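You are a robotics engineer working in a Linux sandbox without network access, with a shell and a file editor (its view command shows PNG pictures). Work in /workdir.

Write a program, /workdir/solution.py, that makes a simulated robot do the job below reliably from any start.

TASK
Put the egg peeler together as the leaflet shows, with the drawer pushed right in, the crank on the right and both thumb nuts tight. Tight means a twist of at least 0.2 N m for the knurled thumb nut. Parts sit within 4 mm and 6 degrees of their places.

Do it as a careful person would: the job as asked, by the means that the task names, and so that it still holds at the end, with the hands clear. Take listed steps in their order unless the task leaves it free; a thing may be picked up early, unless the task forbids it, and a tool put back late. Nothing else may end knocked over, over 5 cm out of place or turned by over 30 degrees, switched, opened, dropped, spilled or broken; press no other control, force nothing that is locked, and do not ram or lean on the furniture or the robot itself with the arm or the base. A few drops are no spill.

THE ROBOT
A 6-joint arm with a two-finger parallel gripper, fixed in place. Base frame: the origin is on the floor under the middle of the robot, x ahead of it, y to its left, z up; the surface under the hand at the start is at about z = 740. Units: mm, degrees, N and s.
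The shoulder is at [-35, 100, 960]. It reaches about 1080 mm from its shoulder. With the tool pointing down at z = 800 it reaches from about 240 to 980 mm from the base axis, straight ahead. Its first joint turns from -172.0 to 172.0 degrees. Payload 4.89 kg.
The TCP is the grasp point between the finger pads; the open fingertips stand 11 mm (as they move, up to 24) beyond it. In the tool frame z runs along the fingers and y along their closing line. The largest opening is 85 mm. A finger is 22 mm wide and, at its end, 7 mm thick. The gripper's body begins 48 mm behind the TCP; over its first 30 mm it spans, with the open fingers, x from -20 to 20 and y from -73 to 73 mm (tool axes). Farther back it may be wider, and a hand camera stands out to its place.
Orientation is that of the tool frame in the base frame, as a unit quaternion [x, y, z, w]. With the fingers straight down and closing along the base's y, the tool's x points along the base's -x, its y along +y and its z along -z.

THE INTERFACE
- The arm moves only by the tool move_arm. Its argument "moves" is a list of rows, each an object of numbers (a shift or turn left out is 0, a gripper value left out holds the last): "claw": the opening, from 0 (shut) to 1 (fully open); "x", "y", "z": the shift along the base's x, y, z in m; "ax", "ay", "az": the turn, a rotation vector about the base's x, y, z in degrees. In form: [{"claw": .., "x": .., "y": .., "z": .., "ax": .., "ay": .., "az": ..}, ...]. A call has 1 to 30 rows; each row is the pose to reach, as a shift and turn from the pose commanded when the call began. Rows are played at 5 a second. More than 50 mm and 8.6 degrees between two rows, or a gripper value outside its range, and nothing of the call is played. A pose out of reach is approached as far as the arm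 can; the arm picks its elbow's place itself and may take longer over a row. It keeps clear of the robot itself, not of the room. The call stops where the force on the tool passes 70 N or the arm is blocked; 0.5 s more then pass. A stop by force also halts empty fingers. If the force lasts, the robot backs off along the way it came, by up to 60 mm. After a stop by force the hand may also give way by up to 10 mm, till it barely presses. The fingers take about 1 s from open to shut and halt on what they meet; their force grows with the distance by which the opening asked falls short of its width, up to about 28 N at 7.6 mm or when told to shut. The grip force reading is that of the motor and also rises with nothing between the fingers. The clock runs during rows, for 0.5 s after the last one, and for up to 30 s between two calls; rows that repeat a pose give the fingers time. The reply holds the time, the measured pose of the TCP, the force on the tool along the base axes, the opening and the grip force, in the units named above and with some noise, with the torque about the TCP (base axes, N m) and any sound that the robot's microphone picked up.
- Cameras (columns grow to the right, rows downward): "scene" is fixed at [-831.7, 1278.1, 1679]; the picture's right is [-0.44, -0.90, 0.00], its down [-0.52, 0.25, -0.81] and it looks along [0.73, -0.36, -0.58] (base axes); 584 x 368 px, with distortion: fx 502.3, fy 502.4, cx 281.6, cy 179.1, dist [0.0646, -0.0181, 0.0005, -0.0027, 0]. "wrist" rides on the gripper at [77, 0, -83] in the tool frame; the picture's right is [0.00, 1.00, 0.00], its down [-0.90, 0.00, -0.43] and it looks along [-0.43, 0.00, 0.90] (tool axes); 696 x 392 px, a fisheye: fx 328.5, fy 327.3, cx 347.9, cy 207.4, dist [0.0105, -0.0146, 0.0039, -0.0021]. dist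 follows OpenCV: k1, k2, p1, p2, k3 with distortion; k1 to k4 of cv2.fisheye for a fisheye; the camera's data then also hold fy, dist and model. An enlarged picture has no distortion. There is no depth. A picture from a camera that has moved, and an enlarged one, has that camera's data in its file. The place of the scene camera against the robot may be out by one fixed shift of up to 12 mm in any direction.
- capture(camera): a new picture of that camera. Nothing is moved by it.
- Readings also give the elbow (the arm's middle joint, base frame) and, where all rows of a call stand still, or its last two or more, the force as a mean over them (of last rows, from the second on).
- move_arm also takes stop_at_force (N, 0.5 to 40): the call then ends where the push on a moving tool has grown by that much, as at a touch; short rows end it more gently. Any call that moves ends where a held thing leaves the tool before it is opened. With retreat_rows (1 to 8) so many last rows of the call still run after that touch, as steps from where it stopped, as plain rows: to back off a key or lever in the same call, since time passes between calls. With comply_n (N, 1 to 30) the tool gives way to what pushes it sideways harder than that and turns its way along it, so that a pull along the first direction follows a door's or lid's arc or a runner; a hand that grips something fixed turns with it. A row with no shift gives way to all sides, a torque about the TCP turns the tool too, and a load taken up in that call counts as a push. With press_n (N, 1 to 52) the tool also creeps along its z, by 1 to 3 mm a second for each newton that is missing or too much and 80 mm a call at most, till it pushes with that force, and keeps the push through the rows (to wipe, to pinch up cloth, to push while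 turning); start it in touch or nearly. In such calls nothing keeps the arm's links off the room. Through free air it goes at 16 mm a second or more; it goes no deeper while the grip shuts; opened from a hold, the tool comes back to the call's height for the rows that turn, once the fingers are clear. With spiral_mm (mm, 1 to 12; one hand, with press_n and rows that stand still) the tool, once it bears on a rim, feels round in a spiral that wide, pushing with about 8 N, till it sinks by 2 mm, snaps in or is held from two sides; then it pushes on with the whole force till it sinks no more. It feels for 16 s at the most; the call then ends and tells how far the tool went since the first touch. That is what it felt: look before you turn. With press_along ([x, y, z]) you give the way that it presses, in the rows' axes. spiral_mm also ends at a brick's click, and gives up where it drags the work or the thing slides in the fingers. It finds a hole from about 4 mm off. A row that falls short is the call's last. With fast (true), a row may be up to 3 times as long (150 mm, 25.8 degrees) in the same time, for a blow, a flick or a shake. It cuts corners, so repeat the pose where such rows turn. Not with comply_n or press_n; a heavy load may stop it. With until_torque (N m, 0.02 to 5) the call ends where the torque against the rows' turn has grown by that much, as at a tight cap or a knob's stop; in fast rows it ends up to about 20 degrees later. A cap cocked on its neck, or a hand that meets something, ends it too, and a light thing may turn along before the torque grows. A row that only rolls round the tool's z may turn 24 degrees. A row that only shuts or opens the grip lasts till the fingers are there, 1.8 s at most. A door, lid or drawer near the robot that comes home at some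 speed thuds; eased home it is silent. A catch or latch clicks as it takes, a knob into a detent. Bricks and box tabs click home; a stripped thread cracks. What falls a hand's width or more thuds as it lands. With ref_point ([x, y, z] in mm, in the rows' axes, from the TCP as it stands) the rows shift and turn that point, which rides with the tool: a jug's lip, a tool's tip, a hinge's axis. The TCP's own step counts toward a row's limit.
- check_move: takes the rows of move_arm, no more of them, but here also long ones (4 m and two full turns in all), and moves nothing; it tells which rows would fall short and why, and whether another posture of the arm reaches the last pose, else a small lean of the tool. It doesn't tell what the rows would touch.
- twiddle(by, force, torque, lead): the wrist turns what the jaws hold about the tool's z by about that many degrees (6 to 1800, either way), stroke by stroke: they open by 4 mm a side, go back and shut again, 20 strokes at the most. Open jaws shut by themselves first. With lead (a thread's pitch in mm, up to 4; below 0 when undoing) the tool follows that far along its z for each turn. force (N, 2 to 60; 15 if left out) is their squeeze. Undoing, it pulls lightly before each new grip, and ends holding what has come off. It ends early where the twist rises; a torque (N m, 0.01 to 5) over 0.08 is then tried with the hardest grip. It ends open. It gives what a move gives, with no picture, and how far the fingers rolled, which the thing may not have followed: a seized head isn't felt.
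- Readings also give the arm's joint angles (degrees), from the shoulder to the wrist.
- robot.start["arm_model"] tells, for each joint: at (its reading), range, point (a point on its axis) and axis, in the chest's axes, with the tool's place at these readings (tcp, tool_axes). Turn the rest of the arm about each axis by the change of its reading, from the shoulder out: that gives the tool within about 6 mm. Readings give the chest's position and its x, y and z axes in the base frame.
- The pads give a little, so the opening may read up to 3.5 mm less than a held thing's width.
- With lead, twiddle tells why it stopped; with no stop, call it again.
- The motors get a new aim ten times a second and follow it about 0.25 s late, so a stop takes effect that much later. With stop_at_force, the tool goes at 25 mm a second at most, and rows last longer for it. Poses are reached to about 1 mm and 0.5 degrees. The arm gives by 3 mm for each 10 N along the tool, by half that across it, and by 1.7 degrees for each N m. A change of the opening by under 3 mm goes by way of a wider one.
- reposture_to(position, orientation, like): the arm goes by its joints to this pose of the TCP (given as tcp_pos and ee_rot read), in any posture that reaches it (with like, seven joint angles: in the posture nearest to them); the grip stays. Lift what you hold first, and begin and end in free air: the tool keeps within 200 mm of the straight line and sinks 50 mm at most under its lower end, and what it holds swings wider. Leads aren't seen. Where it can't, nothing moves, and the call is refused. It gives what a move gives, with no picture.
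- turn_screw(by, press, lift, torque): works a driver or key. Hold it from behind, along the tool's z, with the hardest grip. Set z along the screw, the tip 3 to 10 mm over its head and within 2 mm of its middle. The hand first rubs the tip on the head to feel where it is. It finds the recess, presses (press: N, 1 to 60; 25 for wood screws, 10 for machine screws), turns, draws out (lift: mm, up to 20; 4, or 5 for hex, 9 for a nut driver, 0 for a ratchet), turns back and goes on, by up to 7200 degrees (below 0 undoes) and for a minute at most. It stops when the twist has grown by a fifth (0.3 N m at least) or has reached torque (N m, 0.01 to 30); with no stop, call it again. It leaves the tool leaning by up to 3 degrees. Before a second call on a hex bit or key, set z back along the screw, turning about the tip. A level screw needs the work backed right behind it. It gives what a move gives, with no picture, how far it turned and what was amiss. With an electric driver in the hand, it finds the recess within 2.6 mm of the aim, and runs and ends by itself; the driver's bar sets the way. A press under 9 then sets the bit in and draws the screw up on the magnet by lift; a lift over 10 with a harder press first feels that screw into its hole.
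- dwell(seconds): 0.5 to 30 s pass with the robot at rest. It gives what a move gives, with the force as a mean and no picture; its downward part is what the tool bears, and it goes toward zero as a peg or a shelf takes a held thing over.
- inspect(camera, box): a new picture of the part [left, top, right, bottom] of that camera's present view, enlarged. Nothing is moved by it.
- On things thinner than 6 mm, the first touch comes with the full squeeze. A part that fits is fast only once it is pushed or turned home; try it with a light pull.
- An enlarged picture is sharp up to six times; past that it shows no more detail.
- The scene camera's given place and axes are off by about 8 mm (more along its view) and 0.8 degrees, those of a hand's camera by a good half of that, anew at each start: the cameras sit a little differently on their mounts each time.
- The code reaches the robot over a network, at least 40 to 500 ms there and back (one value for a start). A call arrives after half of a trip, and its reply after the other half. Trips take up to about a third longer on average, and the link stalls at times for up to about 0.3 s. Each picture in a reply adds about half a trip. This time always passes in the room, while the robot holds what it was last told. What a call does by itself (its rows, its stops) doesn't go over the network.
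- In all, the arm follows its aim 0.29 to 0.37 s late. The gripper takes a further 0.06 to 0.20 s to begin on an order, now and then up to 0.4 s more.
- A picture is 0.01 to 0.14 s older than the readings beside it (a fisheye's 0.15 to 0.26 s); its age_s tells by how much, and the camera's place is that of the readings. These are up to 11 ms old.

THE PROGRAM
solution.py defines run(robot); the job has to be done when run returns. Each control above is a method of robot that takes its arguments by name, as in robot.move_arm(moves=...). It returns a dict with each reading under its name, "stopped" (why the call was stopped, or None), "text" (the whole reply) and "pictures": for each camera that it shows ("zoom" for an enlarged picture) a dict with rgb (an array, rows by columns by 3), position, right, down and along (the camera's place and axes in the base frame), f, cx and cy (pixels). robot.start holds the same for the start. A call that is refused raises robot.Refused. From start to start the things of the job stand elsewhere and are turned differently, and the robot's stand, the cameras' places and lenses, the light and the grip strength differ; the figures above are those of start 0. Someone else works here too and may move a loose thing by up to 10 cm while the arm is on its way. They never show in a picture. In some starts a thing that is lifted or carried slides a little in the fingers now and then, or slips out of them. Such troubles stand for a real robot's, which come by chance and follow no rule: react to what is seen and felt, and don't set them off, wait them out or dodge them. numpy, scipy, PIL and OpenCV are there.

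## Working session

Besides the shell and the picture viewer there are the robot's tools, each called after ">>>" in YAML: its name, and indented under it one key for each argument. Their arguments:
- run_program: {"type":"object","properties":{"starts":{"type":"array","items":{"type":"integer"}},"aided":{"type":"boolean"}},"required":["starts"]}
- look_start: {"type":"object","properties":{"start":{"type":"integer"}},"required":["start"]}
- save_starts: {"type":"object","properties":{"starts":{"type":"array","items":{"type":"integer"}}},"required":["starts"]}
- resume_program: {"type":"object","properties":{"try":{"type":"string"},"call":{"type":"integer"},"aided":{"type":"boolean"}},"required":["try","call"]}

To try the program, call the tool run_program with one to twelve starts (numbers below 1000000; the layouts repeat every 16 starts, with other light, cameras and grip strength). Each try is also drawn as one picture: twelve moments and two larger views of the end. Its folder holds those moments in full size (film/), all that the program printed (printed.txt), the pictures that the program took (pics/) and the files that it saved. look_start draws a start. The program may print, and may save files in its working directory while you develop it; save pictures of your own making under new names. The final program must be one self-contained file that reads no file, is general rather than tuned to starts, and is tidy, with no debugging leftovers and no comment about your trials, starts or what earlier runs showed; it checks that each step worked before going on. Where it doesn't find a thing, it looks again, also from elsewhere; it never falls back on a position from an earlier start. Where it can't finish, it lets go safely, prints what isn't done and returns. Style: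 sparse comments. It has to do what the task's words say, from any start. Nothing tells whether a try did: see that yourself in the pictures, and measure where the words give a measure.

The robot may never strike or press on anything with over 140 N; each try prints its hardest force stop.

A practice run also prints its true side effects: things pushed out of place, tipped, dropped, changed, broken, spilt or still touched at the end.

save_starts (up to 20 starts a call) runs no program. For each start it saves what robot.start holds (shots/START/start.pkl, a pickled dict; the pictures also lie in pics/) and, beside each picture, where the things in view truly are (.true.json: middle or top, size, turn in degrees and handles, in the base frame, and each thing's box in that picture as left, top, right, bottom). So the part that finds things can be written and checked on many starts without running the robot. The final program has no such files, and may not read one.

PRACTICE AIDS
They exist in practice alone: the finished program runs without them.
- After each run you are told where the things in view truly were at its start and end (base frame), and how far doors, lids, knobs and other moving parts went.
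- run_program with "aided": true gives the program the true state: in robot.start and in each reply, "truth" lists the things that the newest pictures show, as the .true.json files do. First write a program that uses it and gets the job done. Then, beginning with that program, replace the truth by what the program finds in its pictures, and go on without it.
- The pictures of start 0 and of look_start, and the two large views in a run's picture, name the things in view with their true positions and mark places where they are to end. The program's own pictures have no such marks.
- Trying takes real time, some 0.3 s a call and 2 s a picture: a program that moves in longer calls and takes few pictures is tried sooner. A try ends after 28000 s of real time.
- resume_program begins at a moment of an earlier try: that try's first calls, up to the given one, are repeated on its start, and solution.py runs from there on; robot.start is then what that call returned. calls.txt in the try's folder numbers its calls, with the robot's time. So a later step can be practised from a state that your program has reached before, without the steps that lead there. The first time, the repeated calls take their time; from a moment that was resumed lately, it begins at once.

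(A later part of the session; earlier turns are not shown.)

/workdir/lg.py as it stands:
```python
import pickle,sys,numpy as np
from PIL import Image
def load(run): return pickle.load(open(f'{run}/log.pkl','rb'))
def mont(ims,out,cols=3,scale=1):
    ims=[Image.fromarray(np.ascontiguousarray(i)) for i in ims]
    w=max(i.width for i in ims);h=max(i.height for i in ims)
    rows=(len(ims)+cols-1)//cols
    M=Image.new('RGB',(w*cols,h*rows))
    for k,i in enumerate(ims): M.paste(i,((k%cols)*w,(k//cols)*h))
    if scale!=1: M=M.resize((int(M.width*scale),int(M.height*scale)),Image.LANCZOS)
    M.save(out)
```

View /workdir/v/a.png

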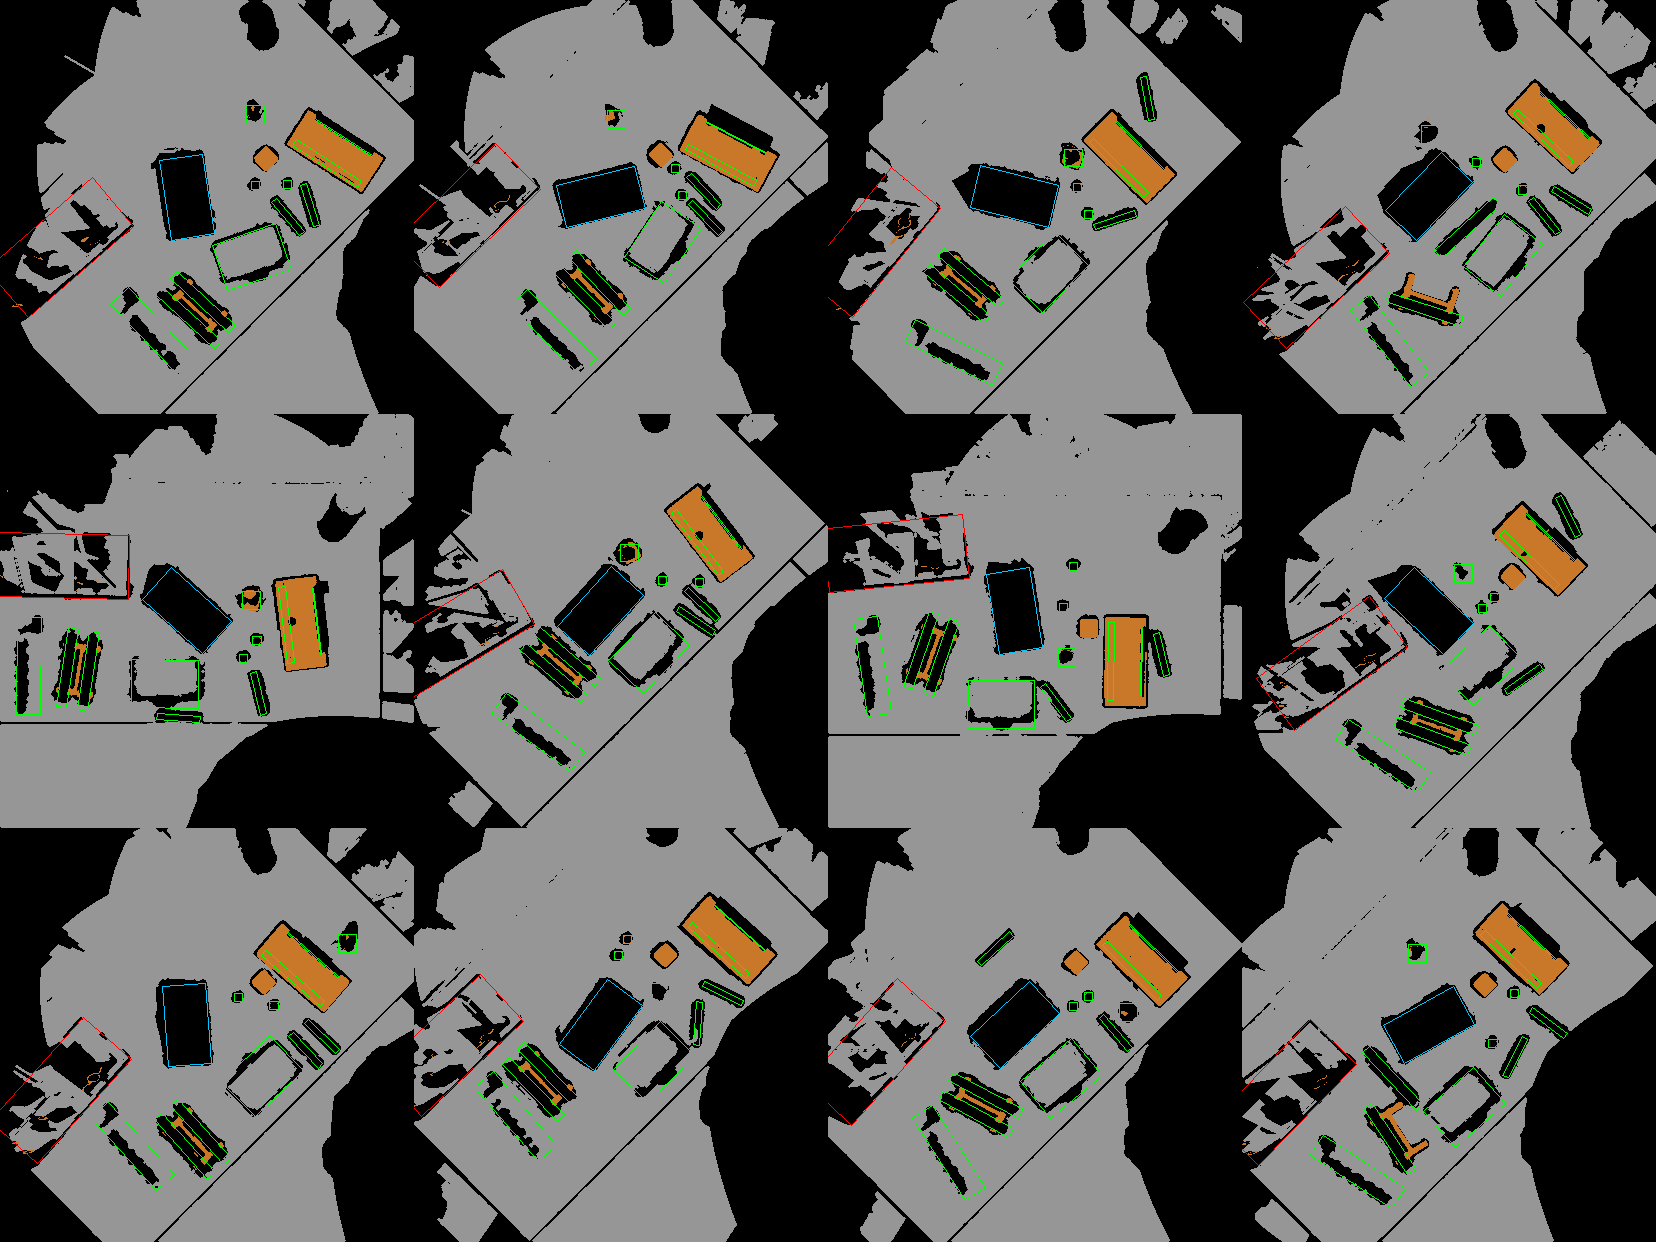

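```bash
cd /workdir; for r in 003 004 005 006; do echo == $r; wc -l runs/${r}_start6/printed.txt; done; sed -n '/^def run/,$p' runs/006_start6/solution.py | head -50; head -c 3500 runs/006_start6/printed.txt
```

```text
== 003
19 runs/003_start6/printed.txt
== 004
10 runs/004_start6/printed.txt
== 005
0 runs/005_start6/printed.txt
== 006
139 runs/006_start6/printed.txt
def run(robot):
    a=A(robot)
    T={}
    for t in robot.start['truth']: T.setdefault(t['name'],t)
    sc=robot.start['pictures']['scene']
    def scz(name,X,half):
        v=np.array([sc['right'],sc['down'],sc['along']])@(np.array(X)-sc['position'])
        u=v[:2]/v[2]*sc['f']+[sc['cx'],sc['cy']]; h=half/v[2]*sc['f']
        a.shot(name,[int(u[0]-h*1.55),int(u[1]-h),int(u[0]+h*1.55),int(u[1]+h)],'scene')
    P=np.array([170,690,0.])
    a.go([170,690,1000],down(0))
    for yaw,claw in ((0,1),(0,.3),(90,.3)):
        a.go(P+[0,0,860],down(yaw),claw=claw); robot.dwell(seconds=1)
        scz('grip',a.p+[0,0,70],130)
    for claw in (1,.8,.6,.4,.2,0):
        a.go(P+[0,0,772],down(90),claw=claw); a.last=robot.dwell(seconds=1)
        a.shot('fingers')
        r=a.go(P+[0,0,745],stop_at_force=4,step=3)
        print(claw,r['tcp_pos'],r['finger_gap'],r['finger_force'],r['ft_force'],r['stopped'])
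        r=robot.dwell(seconds=1);a.last=r; print(r['text'][:200].replace('\n',' '))
    a.go(P+[0,0,860])
    for tgt in ([170,690,860],[175,680,850],[200,650,900]):
      for i in range(4):
        r=a.go(tgt,down(90)); print(tgt,r['t'],r['tcp_pos'],r['ee_rot'])
    for i in range(4):
        r=robot.move_arm(moves=[dict(x=.0002)]); print(r['tcp_pos'],r['t'])
    for i in range(4):
        r=robot.move_arm(moves=[dict(x=-.0002)]); print(r['tcp_pos'],r['t'])
    a.last=r
    F=np.array(T['egg peeler frame']['centre']); fy=T['egg peeler frame']['yaw']
    Rf=Rot.from_euler('z',fy,degrees=True)
    def fp(x,y,z): return Rf.apply([x,y,0])+[F[0],F[1],740+z]
    a.go([a.p[0],a.p[1],980],claw=.3)
    a.go(fp(0,63,240),down(fy+180))
    r=a.go(fp(0,63,85),stop_at_force=8)
    a.go(a.p,claw=0); r=robot.dwell(seconds=2); print(r['text']); a.last=r
    scz('fr',fp(0,0,100),150)
    for dz in (3,5,10,20):
        a.go(a.p+[0,0,dz]); r=robot.dwell(seconds=1); a.last=r; print(r['text'][:250].replace('\n',' '))
        scz('fr',fp(0,0,100),150)
    a.go(fp(0,63,85),stop_at_force=15,step=5)
    a.go(a.p,claw=.3);a.go(a.p+[0,0,150])
    a.shot('end')
    a.save()
STOP t: 21.4
tcp_pos: [170.3, 689.4, 751.1]
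ee_rot: [-0.705, 0.71, 0.0, -0.001]
ft_force: [0.1, -0.6, 1.5]
ft_torque: [0.05, -0.02, 0.0]
finger_gap: 85.3
finger_force: 0.8
joint angles: [69.8, 44.8, 0.0, 88.3, 133.1, 89.9, -19.8]
elbow: [156.1, 284.9, 1262.1]
joints allow a turn about the tool's z of: [190.0, -150.0]
chest position: [-0.0, -0.1, 959.9]
chest axes: [[1.0, 0.0, 0.0], [0.0, 1.0, 0.0], [0.0, 0.0, 1.0]]
stopped in row 10: the force on the tool changed by as much as was asked; the commanded pose now lies on the row's line, as far along as the tool got
1 [170.3, 689.4, 751.1] 85.3 0.8 [0.1, -0.6, 1.5] stopped in row 10: the force on the tool changed by as much as was asked; the commanded pose now lies on the row's line, as far along as the tool got
t: 22.9 tcp_pos: [170.3, 689.5, 751.1] ee_rot: [-0.705, 0.71, 0.001, -0.001] ft_force: [-0.5, 0.1, 0.3] mean force: [-0.33, -0.18, 0.55] ft_torque: [0.01, -0.02, -0.02] finger_gap: 85.3 finger_force: 
STOP t: 27.8
tcp_pos: [170.8, 690.4, 757.2]
ee_rot: [0.709, -0.705, 0.002, -0.002]
ft_force: [0.4, -1.7, 1.3]
ft_torque: [0.03, 0.04, 0.06]
finger_gap: 68.2
finger_force: 0.0
joint angles: [69.9, 44.4, 0.0, 88.1, 132.6, 90.3, -20.4]
elbow: [150.8, 283.1, 1261.9]
joints allow a turn about the tool's z of: [190.0, -150.0]
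chest position: [-0.0, -0.1, 959.9]
chest axes: [[1.0, 0.0, 0.0], [0.0, 1.0, 0.0], [0.0, 0.0, 1.0]]
stopped in row 7: the force on the tool changed by as much as was asked; the commanded pose now lies on the row's line, as far along as the tool got
0.8 [170.8, 690.4, 757.2] 68.2 0.0 [0.4, -1.7, 1.3] stopped in row 7: the force on the tool changed by as much as was asked; the commanded pose now lies on the row's line, as far along as the tool got
t: 29.3 tcp_pos: [170.6, 690.4, 757.2] ee_rot: [0.709, -0.705, 0.002, -0.002] ft_force: [0.6, -0.7, 0.8] mean force: [0.35, -0.06, 0.65] ft_torque: [-0.02, -0.02, 0.01] finger_gap: 68.2 finger_force: 
STOP t: 34.0
tcp_pos: [170.8, 690.0, 760.8]
ee_rot: [-0.706, 0.708, 0.001, -0.001]
ft_force: [0.3, -0.7, 0.9]
ft_torque: [-0.02, -0.02, 0.02]
finger_gap: 51.2
finger_force: 0.0
joint angles: [69.8, 44.0, 0.0, 88.1, 132.0, 89.9, -20.0]
elbow: [154.7, 279.2, 1268.0]
joints allow a turn about the tool's z of: [190.0, -150.0]
chest position: [-0.0, -0.1, 959.9]
chest axes: [[1.0, 0.0, 0.0], [0.0, 1.0, 0.0], [0.0, 0.0, 1.0]]
stopped in row 6: the force on the tool changed by as much as was asked; the commanded pose now lies on the row's line, as far along as the tool got
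0.6 [170.8, 690.0, 760.8] 51.2 0.0 [0.3, -0.7, 0.9] stopped in row 6: the force on the tool changed by as much as was asked; the commanded pose now lies on the row's line, as far along as the tool got
t: 35.5 tcp_pos: [169.5, 690.2, 760.9] ee_rot: [-0.706, 0.708, 0.001, -0.001] ft_force: [0.1, -0.5, -0.4] mean force: [-0.17, 0.24, 0.23] ft_torque: [-0.01, 0.03, 0.01] finger_gap: 51.2 finger_force: 
STOP t: 40.0
tcp_pos: [170.7, 690.3, 763.3]
ee_rot: [-0.706, 0.708, 0.001, -0.001]
ft_force: [-0.4, 0.6, -0.2]
ft_torque: [0.01, -0.01, 0.04]
finger_gap: 34.1
finger_force: 0.2
joint angles: [69.8, 43.8, 0.0, 88.0, 131.7, 89.9, -20.0]
elbow: [155.7, 277.8, 1269.2]
joints allow a turn about the tool's z of: [190.0, -150.0]
chest position: [-0.0, -0.1, 959.9]
chest axes: [[1.0, 0.0, 0.0], [0.0, 1.0, 0.0], [0.0, 0.0, 1.0]]
stopped in row 5: the force on the tool changed by as much as was asked; the commanded pose now lies on the row's line, as far along as the tool got
0.4 [170.
```

```bash
cd /workdir; ls; ls src x v | head -100; wc -l src/*.py; cat dev.py
```

```text
cal.pkl
dev.py
dim2.py
dim3.py
dimfit.py
frame6.npy
geo.py
he6.npy
lay.py
lg.py
m.py
mfit.py
mount6.npy
pics
runs
shots
solution.py
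src
src_all.py
start0
t1.py
t2.py
t3.py
t4.py
t5.py
v
x
xlib.py
src:
a_base.py
b_shapes.py
c_vision.py
d_find.py
e_arm.py

v:
a.png
b.png
sv32.pkl
sv33.pkl
sv34.pkl
sv35.pkl
sv36.pkl
sv37.pkl
sv40.pkl
sv42.pkl
sv43.pkl
sv45.pkl
sv46.pkl
sv47.pkl

x:
collect.py
   95 src/a_base.py
  220 src/b_shapes.py
  177 src/c_vision.py
  250 src/d_find.py
  157 src/e_arm.py
  899 total
import glob,pickle,sys,json,time
src=''.join(open(f).read() for f in sorted(glob.glob('/workdir/src/[a-z]_*.py')))
exec(compile(src,'/workdir/src_all.py','exec'),globals())
open('/workdir/src_all.py','w').write(src)
from lg import load,mont
def xview(l,mount=np.eye(4)):
    r=l[2]; H=np.eye(4); H[:3,:3]=Rotation.from_quat(r['ee_rot']).as_matrix(); H[:3,3]=r['tcp_pos']
    return View(l[1],H,r['finger_gap'],mount)
def draw(view,items,others=(),scale=1,im=None):
    im=cv2.resize(view.rgb,None,fx=scale,fy=scale,interpolation=cv2.INTER_CUBIC) if im is None else im
    for shape,T in items:
        p=Probes(shape,T,view,2,others)
        if not p.count: continue
        off,good=p.offsets(np.maximum(.4*p.scale,.7))
        for uv,o,g,s in zip(p.uv,off,good,p.scale):
            c=(0,255,0) if g>.4 and abs(o)<max(.6*s,1) else (255,0,0)
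            cv2.circle(im,tuple(int(round(x*16)) for x in (uv+.5)*scale-.5),16,c,-1,cv2.LINE_AA,4)
    return im
np.set_printoptions(precision=2,suppress=True,linewidth=170)
```

```bash
cd /workdir; cat src/a_base.py src/b_shapes.py
```

```text
"""Puts the egg peeler together in the leaflet's order, guided by the hand camera and by touch.

Lengths are in mm and angles in degrees. Poses are 4 x 4 matrices. The frame's own axes are
x to the right, y to the back and z up.
"""
import heapq
import itertools

import cv2
import numpy as np
from scipy import fft, ndimage
from scipy.spatial.transform import Rotation

X, Y, Z = np.eye(3)


class Trouble(Exception):
    """A step did not work."""


def pose(x=0.0, y=0.0, z=0.0, yaw=0.0, pitch=0.0, roll=0.0):
    T = np.eye(4)
    T[:3, :3] = Rotation.from_euler('ZYX', [yaw, pitch, roll], degrees=True).as_matrix()
    T[:3, 3] = x, y, z
    return T


def twist(d):
    T = np.eye(4)
    T[:3, :3] = Rotation.from_rotvec(d[3:6], degrees=True).as_matrix()
    T[:3, 3] = d[:3]
    return T


def untwist(T):
    return np.r_[T[:3, 3], Rotation.from_matrix(T[:3, :3]).as_rotvec(degrees=True)]


def inv(T):
    return np.linalg.inv(T)


def apply(T, points):
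    return np.asarray(points, float) @ T[:3, :3].T + T[:3, 3]


def raised(T, dz):
    return pose(z=dz) @ T


def norm(v):
    return np.linalg.norm(v, axis=-1)


def unit(v):
    return v / (norm(v)[..., None] + 1e-12)


def wrap(angle):
    return (angle + 180.0) % 360.0 - 180.0


def bearing(v):
    return float(np.degrees(np.arctan2(v[1], v[0])))


def heading(T):
    return bearing(T[:, 0])


def direction(angle):
    return np.array([np.cos(np.radians(angle)), np.sin(np.radians(angle)), 0.0])


def lean(T):
    return float(np.degrees(np.arccos(np.clip(abs(T[2, 2]), 0, 1))))


FINGERS_DOWN = np.diag([-1.0, 1.0, -1.0, 1.0])


def tool(point, yaw, pitch=0.0, roll=0.0):
    """Fingers down, the camera looking toward yaw; a pitch swings the fingertips that way."""
    return pose(*point, yaw, -pitch, roll) @ FINGERS_DOWN


def tool_angles(T):
    yaw, pitch, roll = Rotation.from_matrix((T @ FINGERS_DOWN)[:3, :3]).as_euler('ZYX', degrees=True)
    return np.array([yaw, -pitch, roll])


def tip_length(gap):
    """How far the fingertips stand beyond the TCP at this opening."""
    return float(np.interp(gap, [0, 17, 34, 51, 68, 85], [23.9, 24.4, 23.3, 20.8, 17.2, 11.1]))


# ---------------------------------------------------------------- shapes

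class Shape:
    """Edges that show in a picture, and the solids that hide them."""

    def __init__(self, name, tone='all', step=4.0):
        self.name, self.tone, self.step = name, tone, step
        self.points, self.tangents, self.radii = np.zeros((0, 3)), np.zeros((0, 3)), np.zeros(0)
        self.boxes, self.rods = [], []

    def curve(self, points, tangents, radius=0.0):
        self.points = np.vstack([self.points, points])
        self.tangents = np.vstack([self.tangents, unit(np.broadcast_to(tangents, np.shape(points)))])
        self.radii = np.r_[self.radii, np.full(len(points), radius)]

    def line(self, a, b, radius=0.0, step=None):
        a, b = np.array(a, float), np.array(b, float)
        n = max(1, int(round(norm(b - a) / (step or self.step))))
        self.curve(a + np.outer((np.arange(n) + 0.5) / n, b - a), b - a, radius)

    def path(self, corners, step=None):
        for a, b in zip(corners, corners[1:]):
            self.line(a, b, step=step)

    def ring(self, centre, radius, axes=(X, Y), span=(0, 360), tube=0.0, step=1.5):
        n = max(2, int(radius * np.radians(span[1] - span[0]) / step))
        t = np.radians(span[0] + (np.arange(n) + 0.5) / n * (span[1] - span[0]))[:, None]
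        u, v = axes
        self.curve(centre + radius * (np.cos(t) * u + np.sin(t) * v), np.cos(t) * v - np.sin(t) * u, tube)

    def solid(self, x, y, z):
        self.boxes.append(np.sort(np.array([x, y, z], float), axis=1).T)

    def block(self, x, y, z, step=None):
        self.solid(x, y, z)
        for a, b in itertools.combinations(itertools.product(x, y, z), 2):
            if np.count_nonzero(np.subtract(a, b)) == 1:
                self.line(a, b, step=step)

    def rod(self, a, b, radius, step=None, edges=True):
        self.rods.append((np.array(a, float), np.array(b, float), radius))
        if edges:
            self.line(a, b, radius, step)

    def hides(self, points, eye, skin=0.35):
        ray = eye - points
        ray[np.abs(ray) < 1e-9] = 1e-9
        hidden = np.zeros(len(points), bool)
        for low, high in self.boxes:
            t0, t1 = (low + skin - points) / ray, (high - skin - points) / ray
            hidden |= np.minimum(t0, t1).max(1).clip(0) < np.maximum(t0, t1).min(1).clip(None, 1)
        for a, b, radius in self.rods:
            axis, length = unit(b - a), norm(b - a)
            h, dh = (points - a) @ axis, ray @ axis + 1e-9
            p, d = points - a - np.outer(h, axis), ray - np.outer(dh, axis)
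            dd, pd = (d * d).sum(1) + 1e-9, (p * d).sum(1)
            root = np.sqrt((pd ** 2 - dd * ((p * p).sum(1) - (radius - skin) ** 2)).clip(0))
            t0, t1 = (skin - h) / dh, (length - skin - h) / dh
            first = np.maximum((-pd - root) / dd, np.minimum(t0, t1)).clip(0)
            hidden |= first < np.minimum((-pd + root) / dd, np.maximum(t0, t1)).clip(None, 1)
        return hidden

    def outline(self, eye):
        """The edge points seen from eye, with their tangents; a tube gives its two flanks."""
        tube = self.radii > 0
        centres, along, radius = self.points[tube], self.tangents[tube], self.radii[tube, None]
        toward = eye - centres
        toward -= along * (toward * along).sum(1, keepdims=True)
        sine = (radius / (norm(toward)[:, None] + 1e-9)).clip(0, 1)
        near = centres + radius * sine * unit(toward)
        side = radius * np.sqrt(1 - sine ** 2) * np.cross(along, unit(toward))
        points = np.vstack([self.points[~tube], near + side, near - side])
        tangents = np.vstack([self.tangents[~tube], along, along])
        seen = ~self.hides(points, eye) & (np.abs((tangents * unit(eye - points)).sum(1)) < 0.96)
        return points[seen], tangents[seen]


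WALL_TOP, WALL_IN, WALL_OUT, HALF_DEPTH, FLOOR = 125.0, 103.0, 120.9, 64.9, 8.0
FRONT_TOP, BACK_TOP, PANEL_IN, OPENING_TOP = 98.0, 100.0, 61.2, 48.3
POST_X, POST_Y, STUD_TOP, PIN_TOP = 112.0, 55.0, 155.0, 145.0
ROLLER_Y, ROLLER_SLOT, SPIRAL_Y, SPIRAL_SLOT, SLOT_HALF = 16.5, 81.4, 39.0, 108.2, 4.6
GUARD_Y, GUARD_SEAT, CRANK = -40.0, 93.0, 45.0


def frame_shape():
    s = Shape('frame', step=5.0)
    profile, teeth, start = [(-HALF_DEPTH, 0), (-HALF_DEPTH, WALL_TOP)], [], -HALF_DEPTH
    for y, bottom in ((-ROLLER_Y, ROLLER_SLOT), (ROLLER_Y, ROLLER_SLOT), (SPIRAL_Y, SPIRAL_SLOT)):
        a, b = y - SLOT_HALF, y + SLOT_HALF
        profile += [(a - 2, WALL_TOP), (a, WALL_TOP - 3), (a, bottom), (b, bottom), (b, WALL_TOP - 3),
                    (b + 2, WALL_TOP)]
        teeth += [((start, a), WALL_TOP - 1), ((a - 1, b + 1), bottom)]
        start = b
    profile += [(HALF_DEPTH, WALL_TOP), (HALF_DEPTH, 0)]
    teeth.append(((start, HALF_DEPTH), WALL_TOP - 1))
    for side in (-1, 1):
        inner, outer, x = side * WALL_IN, side * WALL_OUT, side * POST_X
        s.path([(inner, y, z or BACK_TOP) for y, z in profile], step=3)
        s.path([(outer, y, z) for y, z in profile], step=3)
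        for y, z in profile[1:-1]:
            if z != WALL_TOP - 3:
                s.line((inner, y, z), (outer, y, z), step=3)
        for span, top in teeth:
            s.solid((inner, outer), span, (0, top))
        for rib in (-1, 1):
            s.block((inner, side * 91), (GUARD_Y + rib * 2.6, GUARD_Y + rib * 5.4), (GUARD_SEAT, WALL_TOP))
        s.rod((x, -POST_Y, WALL_TOP), (x, -POST_Y, STUD_TOP - 1), 2.9, 2)
        s.ring(np.array([x, -POST_Y, STUD_TOP]), 2.1)
        s.rod((x, POST_Y, WALL_TOP), (x, POST_Y, PIN_TOP - 4), 3.0, 2)
    for y, z in ((-HALF_DEPTH, OPENING_TOP), (-HALF_DEPTH, FRONT_TOP), (-PANEL_IN, FRONT_TOP),
                 (PANEL_IN, BACK_TOP), (HALF_DEPTH, BACK_TOP)):
        s.line((-WALL_IN, y, z), (WALL_IN, y, z))
    span = (-WALL_IN, WALL_IN)
    s.solid(span, (-HALF_DEPTH, -PANEL_IN), (OPENING_TOP, FRONT_TOP))
    s.solid(span, (PANEL_IN, HALF_DEPTH), (0, BACK_TOP))
    s.solid(span, (-HALF_DEPTH, HALF_DEPTH), (0, FLOOR))
    return s


def drawer_shape():
    s, rim = Shape('shell drawer', step=5.0), 33.6
    for inset in (0.0, 2.5):
        for a, b in itertools.product((-1, 1), repeat=2):
            start = bearing((a, b)) - 45
            s.ring(np.array([92 * a, 53 * b, rim]), 8 - inset, span=(start, start + 90), step=3)
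        for a in (-1, 1):
            s.line((-92, a * (61 - inset), rim), (92, a * (61 - inset), rim))
            s.line((a * (100 - inset), -53, rim), (a * (100 - inset), 53, rim))
    for a in (-1, 1):
        s.solid((-96, 96), (a * 58.5, a * 61), (0, rim))
        s.solid((a * 97.5, a * 100), (-57, 57), (0, rim))
        s.line((a * 18, -62, 26), (a * 18, -80, 26), 2, 1.5)
    s.line((-17, -81, 26), (17, -81, 26), 2, 1.5)
    s.solid((-19.5, 19.5), (-82.5, -60), (14, 28.4))
    s.solid((-97, 97), (-58, 58), (0, 2.5))
    return s


def roller_shape():
    s = Shape('rubber roller', 'hue')
    s.rod((-98, 0, 0), (98, 0, 0), 15.1)
    for side in (-1, 1):
        s.ring(side * 98 * X, 15.1, (Y, Z))
        s.rod((side * 98, 0, 0), (side * 119, 0, 0), 3.8, edges=False)
    return s


def spiral_shape():
    """The shaft lies along x with the crank at +x; the crank's arm points along -y."""
    s = Shape('feed spiral')
    s.rod((-118.5, 0, 0), (124.5, 0, 0), 3.5, 3)
    s.ring(-118.5 * X, 3.5, (Y, Z))
    x, rate, radius = np.arange(-91, 92, 1.5), 2 * np.pi / 37.2, 13.4
    t = x * rate + 1.62
    s.curve(np.c_[x, radius * np.cos(t), radius * np.sin(t)],
            np.c_[np.ones_like(x), -radius * rate * np.sin(t), radius * rate * np.cos(t)], 1.65)
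    s.block((124.5, 128), (-51.5, 6.5), (-6.5, 6.5), 3)
    s.rod((138, -CRANK, 0), (164, -CRANK, 0), 8.7, 1.5)
    return s


def bar_shape():
    s = Shape('bearing bar', step=3.0)
    s.block((-65, 65), (-9, 9), (0, 16))
    for x, radius in ((-POST_Y, 3.6), (0, 4.4), (POST_Y, 3.6)):
        s.ring(np.array([x, 0, 16]), radius, step=1)
    return s


def nut_shape():
    s = Shape('thumb nut')
    s.rod((0, 0, 4), (0, 0, 14.5), 12.3, 1)
    s.ring(14.7 * Z, 12.3)
    s.ring(14.7 * Z, 3.5, step=1)
    return s


def guard_shape():
    s = Shape('splash guard')
    s.block((-100, 100), (-1.8, 1.8), (0, 75), 4)
    return s


def pipe_shape():
    s = Shape('spray pipe')
    for side in (-1, 1):
        s.rod((side * POST_X, 0, 0), (side * POST_X, 0, 56), 3.85, 2.5)
        s.rod((side * 11, 0, 68.3), (side * 100, 0, 68.3), 3.85)
        s.ring(np.array([side * 99.7, 0, 56]), 12.3, (side * X, Z), (0, 90), 3.85)
    s.rod((0, 0, 63), (0, 0, 89), 9.6, 2)
    s.ring(89 * Z, 9.6)
    s.ring(89 * Z, 6.6, step=1)
    return s


def funnel_shape():
    s = Shape('water funnel')
    s.rod((0, 0, 33), (0, 0, 66), 26.3, 2)
    s.rod((0, 0, 0), (0, 0, 18), 5, 2)
    s.ring(66 * Z, 26.9, step=2.5)
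    s.ring(66 * Z, 24.8, step=5)
    s.ring(33 * Z, 26.3, step=2.5)
    return s


def hand_shape(gap):
    s, tip = Shape('hand'), tip_length(gap)
    for side in (-1, 1):
        y = side * gap / 2
        s.solid((-12, 12), (y - side, y + side * 8), (tip - 40, tip + 1))
        s.solid((-9, 9), (y, y + side * 15), (tip - 50, tip - 5))
        s.solid((-16, 16), (y - side * 2, y + side * 30), (tip - 60, tip - 36))
        s.solid((-21, 21), (0, side * 75), (-90, tip - 55))
    return s


FRAME, DRAWER, ROLLER, SPIRAL = frame_shape(), drawer_shape(), roller_shape(), spiral_shape()
BAR, NUT, GUARD, PIPE, FUNNEL = bar_shape(), nut_shape(), guard_shape(), pipe_shape(), funnel_shape()
```

```bash
cd /workdir; cat src/c_vision.py
```

```text
# ---------------------------------------------------------------- fitting shapes to pictures

CAMERA = np.array([[0, -0.9025, -0.4308, 77], [1, 0, 0, 0], [0, -0.4308, 0.9025, -83], [0, 0, 0, 1]])


class View:
    """A picture with its camera; mount is the error of the camera's seat, in its own axes."""

    def __init__(self, picture, hand=None, gap=85.0, mount=np.eye(4)):
        self.rgb, self.hand, self.gap = np.asarray(picture['rgb']), hand, gap
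        self.given = np.eye(4)
        axes = np.array([picture['right'], picture['down'], picture['along']], float).T
        self.given[:3, :3], self.given[:3, 3] = Rotation.from_matrix(axes).as_matrix(), picture['position']
        self.focal = np.array([picture['f'], picture.get('fy', picture['f'])], float)
        self.centre = np.array([picture['cx'], picture['cy']], float)
        self.model, self.dist = picture.get('model'), picture.get('dist')
        self.T = self.given @ mount
        self.tones = {}

    @property
    def eye(self):
        return self.T[:3, 3]

    def pixels(self, v):
        k = self.dist
        if self.model == 'fisheye':
            r = norm(v[..., :2]) + 1e-9
            t = np.arctan2(r, v[..., 2]).clip(0, 1.3)
            xy = v[..., :2] * (t * np.polyval([*k[3::-1], 1], t * t) / r)[..., None]
        else:
            xy = v[..., :2] / v[..., 2:].clip(1e-3)
            if self.model:
                xy = xy * np.polyval([k[1], k[0], 1], (xy * xy).sum(-1).clip(0, 1.5))[..., None]
        return xy * self.focal + self.centre

    def project(self, points):
        return self.pixels(apply(inv(self.T), points))

    def rays(self, uv):
        bent, k = (np.asarray(uv, float) - self.centre) / self.focal, self.dist
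        size = r = norm(bent) + 1e-9
        if self.model:
            for _ in range(5):
                r = size / np.polyval([*k[3::-1], 1] if self.model == 'fisheye' else [k[1], k[0], 1], r * r)
        t = r if self.model == 'fisheye' else np.arctan(r)
        return np.concatenate([bent * (np.sin(t) / size)[..., None], np.cos(t)[..., None]], -1) @ self.T[:3, :3].T

    def on_level(self, uv, z):
        rays = self.rays(uv)
        return self.eye + rays * ((z - self.eye[2]) / np.minimum(rays[..., 2], -0.02))[..., None]

    def inside(self, uv, margin=3.0):
        height, width = self.rgb.shape[:2]
        ok = (uv > margin).all(-1) & (uv[..., 0] < width - 1 - margin) & (uv[..., 1] < height - 1 - margin)
        return ok & (norm((uv - self.centre) / self.focal) < 1.0) if self.model == 'fisheye' else ok

    def hidden(self, points, others=()):
        hidden = np.zeros(len(points), bool)
        hand = [] if self.hand is None else [(hand_shape(self.gap), self.hand)]
        for shape, T in [*others, *hand]:
            hidden |= shape.hides(apply(inv(T), points), apply(inv(T), self.eye))
        return hidden

    def tone(self, kind):
        """The picture as log colours; 'hue' plays brightness down."""
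        if kind not in self.tones:
            image = np.log(cv2.GaussianBlur(self.rgb.astype(np.float32), (0, 0), 0.9) + 25)
            if kind == 'hue':
                image = 2.5 * (image - 0.9 * image.mean(2, keepdims=True))
            self.tones[kind] = image
        return self.tones[kind]


def sample(image, uv):
    uv = uv.astype(np.float32)
    return cv2.remap(image, uv[..., 0], uv[..., 1], cv2.INTER_LINEAR, borderMode=cv2.BORDER_REPLICATE)


class Probes:
    """Edge strength across each visible edge point of a shape, and how the point moves with the pose."""

    def __init__(self, shape, T, view, reach, others=(), thin=1):
        points, tangents = (a[::thin] for a in shape.outline(apply(inv(T), view.eye)))
        world = apply(T, points)
        keep = view.inside(view.project(world)) & ~view.hidden(world, others)
        points, tangents = points[keep], tangents[keep]
        self.count = len(points)
        if not self.count:
            return
        M = inv(view.T) @ T
        local = apply(M, points)
        self.uv = view.pixels(local)
        along = unit(view.pixels(local + 0.1 * tangents @ M[:3, :3].T) - self.uv)
        self.across = along[:, ::-1] * [1, -1]
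        slope = np.stack([((view.pixels(local + 0.01 * e) - self.uv) * self.across).sum(1) * 100
                          for e in (X, Y, Z)], 1)
        self.scale = norm(slope)
        own = slope @ M[:3, :3]
        self.by_pose = np.c_[own, np.radians(np.cross(points, own))]
        self.by_mount = -np.c_[slope, np.radians(np.cross(local, slope))]
        self.half = int(np.clip(reach * np.median(self.scale), 4, 150))
        steps = np.arange(-self.half - 1, self.half + 2)[None, :, None]
        line = self.uv[:, None] + steps * self.across[:, None]
        image = view.tone(shape.tone)
        a, b, c = (sample(image, line + k * along[:, None]) for k in (-1.5, 0, 1.5))
        mean = (a + b + c) / 3
        self.slope = norm(mean[:, 2:] - mean[:, :-2]) / 2
        clean = (self.slope - 0.5 * norm(c - a)[:, 1:-1] / 3).clip(0) * view.inside(line[:, 1:-1], 1)
        self.strength = clean ** 2 / (clean ** 2 + 0.022 ** 2)

    def offsets(self, spread):
        """The nearest good edge to each point, in pixels, and its weight."""
        g = self.slope
        peak = (g[:, 1:-1] >= g[:, :-2]) & (g[:, 1:-1] > g[:, 2:])
        steps = np.arange(1 - self.half, self.half)
        merit = peak * self.strength[:, 1:-1] * g[:, 1:-1] ** 0.3 / (1 + (steps / spread[:, None]) ** 2)
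        rows, best = np.arange(self.count), merit.argmax(1)
        left, mid, right = (g[rows, best + k] for k in range(3))
        fine = (0.5 * (left - right) / (left - 2 * mid + right - 1e-9)).clip(-0.5, 0.5)
        return steps[best] + fine, self.strength[rows, best + 1] * peak[rows, best]


class Fit:
    def __init__(self, T, support=0.0, count=0, sigma=np.full(6, np.inf), mount=None):
        self.T, self.support, self.count, self.sigma, self.mount = T, support, count, sigma, mount


def scan(shape, T, views, spans, steps, others=()):
    """The pose on a grid about T at which most edge points meet an edge."""
    grid = np.array(list(itertools.product(*(np.arange(-int(s / h), int(s / h) + 1) * h
                                             for s, h in zip(spans, steps)))), np.float32)
    lever = np.radians(norm(shape.points).max())
    reach, blur = norm(spans[:3]) + lever * norm(spans[3:]), 0.4 * max(steps[:3])
    total = np.zeros(len(grid))
    for view in views:
        p = Probes(shape, T, view, reach, others, max(1, len(shape.points) // 250))
        if p.count:
            width = max(1, int(round(blur * np.median(p.scale))))
            peaks = p.strength * (p.slope >= ndimage.maximum_filter1d(p.slope, 3, axis=1))
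            soft = ndimage.gaussian_filter1d(ndimage.maximum_filter1d(peaks, 2 * width + 1, axis=1), width, axis=1)
            soft = np.pad(soft - 0.5 * ndimage.uniform_filter1d(soft, 12 * width + 1, axis=1), ((0, 0), (1, 1)))
            at = np.rint(grid @ p.by_pose.T.astype(np.float32) + p.half + 1).astype(np.int32).clip(0, 2 * p.half + 2)
            total += soft[np.arange(p.count), at].sum(1)
    total -= 1e-3 * norm(grid)
    return T @ twist(grid[total.argmax()].astype(float))


def refine(shape, T, views, freedom, others=(), spreads=(2.0, 1.2, 0.7, 0.4, 0.3, 0.3), mount=None):
    """Least squares on the edges. freedom holds each axis's prior spread; a given mount is fitted too."""
    weight = 1 / np.maximum(np.r_[freedom, [8] * 3, [1] * 3], 1e-3) ** 2
    size, start, fit = 6 if mount is None else 12, T, Fit(T)
    for spread in spreads:
        rows, errors, weights, hits = [], [], [], []
        for view in views:
            p = Probes(shape, T, view, 3 * spread, others)
            if p.count:
                wide = np.maximum(spread * p.scale, 0.7)
                offset, good = p.offsets(wide)
                rows.append(np.c_[p.by_pose, p.by_mount][:, :size])
                errors.append(offset)
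                weights.append(good / (1 + (offset / wide) ** 2) ** 2 / (4 * wide ** 2))
                hits.append(good * (np.abs(offset) < np.maximum(0.6 * p.scale, 1.0)))
        if not rows:
            return Fit(T)
        J, e, w, hit = map(np.concatenate, (rows, errors, weights, hits))
        drift = np.r_[untwist(inv(start) @ T), np.zeros(6) if mount is None else untwist(mount)]
        H = J.T @ (J * w[:, None]) + np.diag(weight[:size])
        d = np.linalg.solve(H, J.T @ (w * e) - (weight * drift)[:size])
        T = T @ twist(d)
        if mount is not None:
            mount = mount @ twist(d[6:])
            for view in views:
                view.T = view.given @ mount
        fit = Fit(T, float(hit.mean()), len(hit), np.sqrt(np.diag(np.linalg.inv(H))), mount)
    return fit
```

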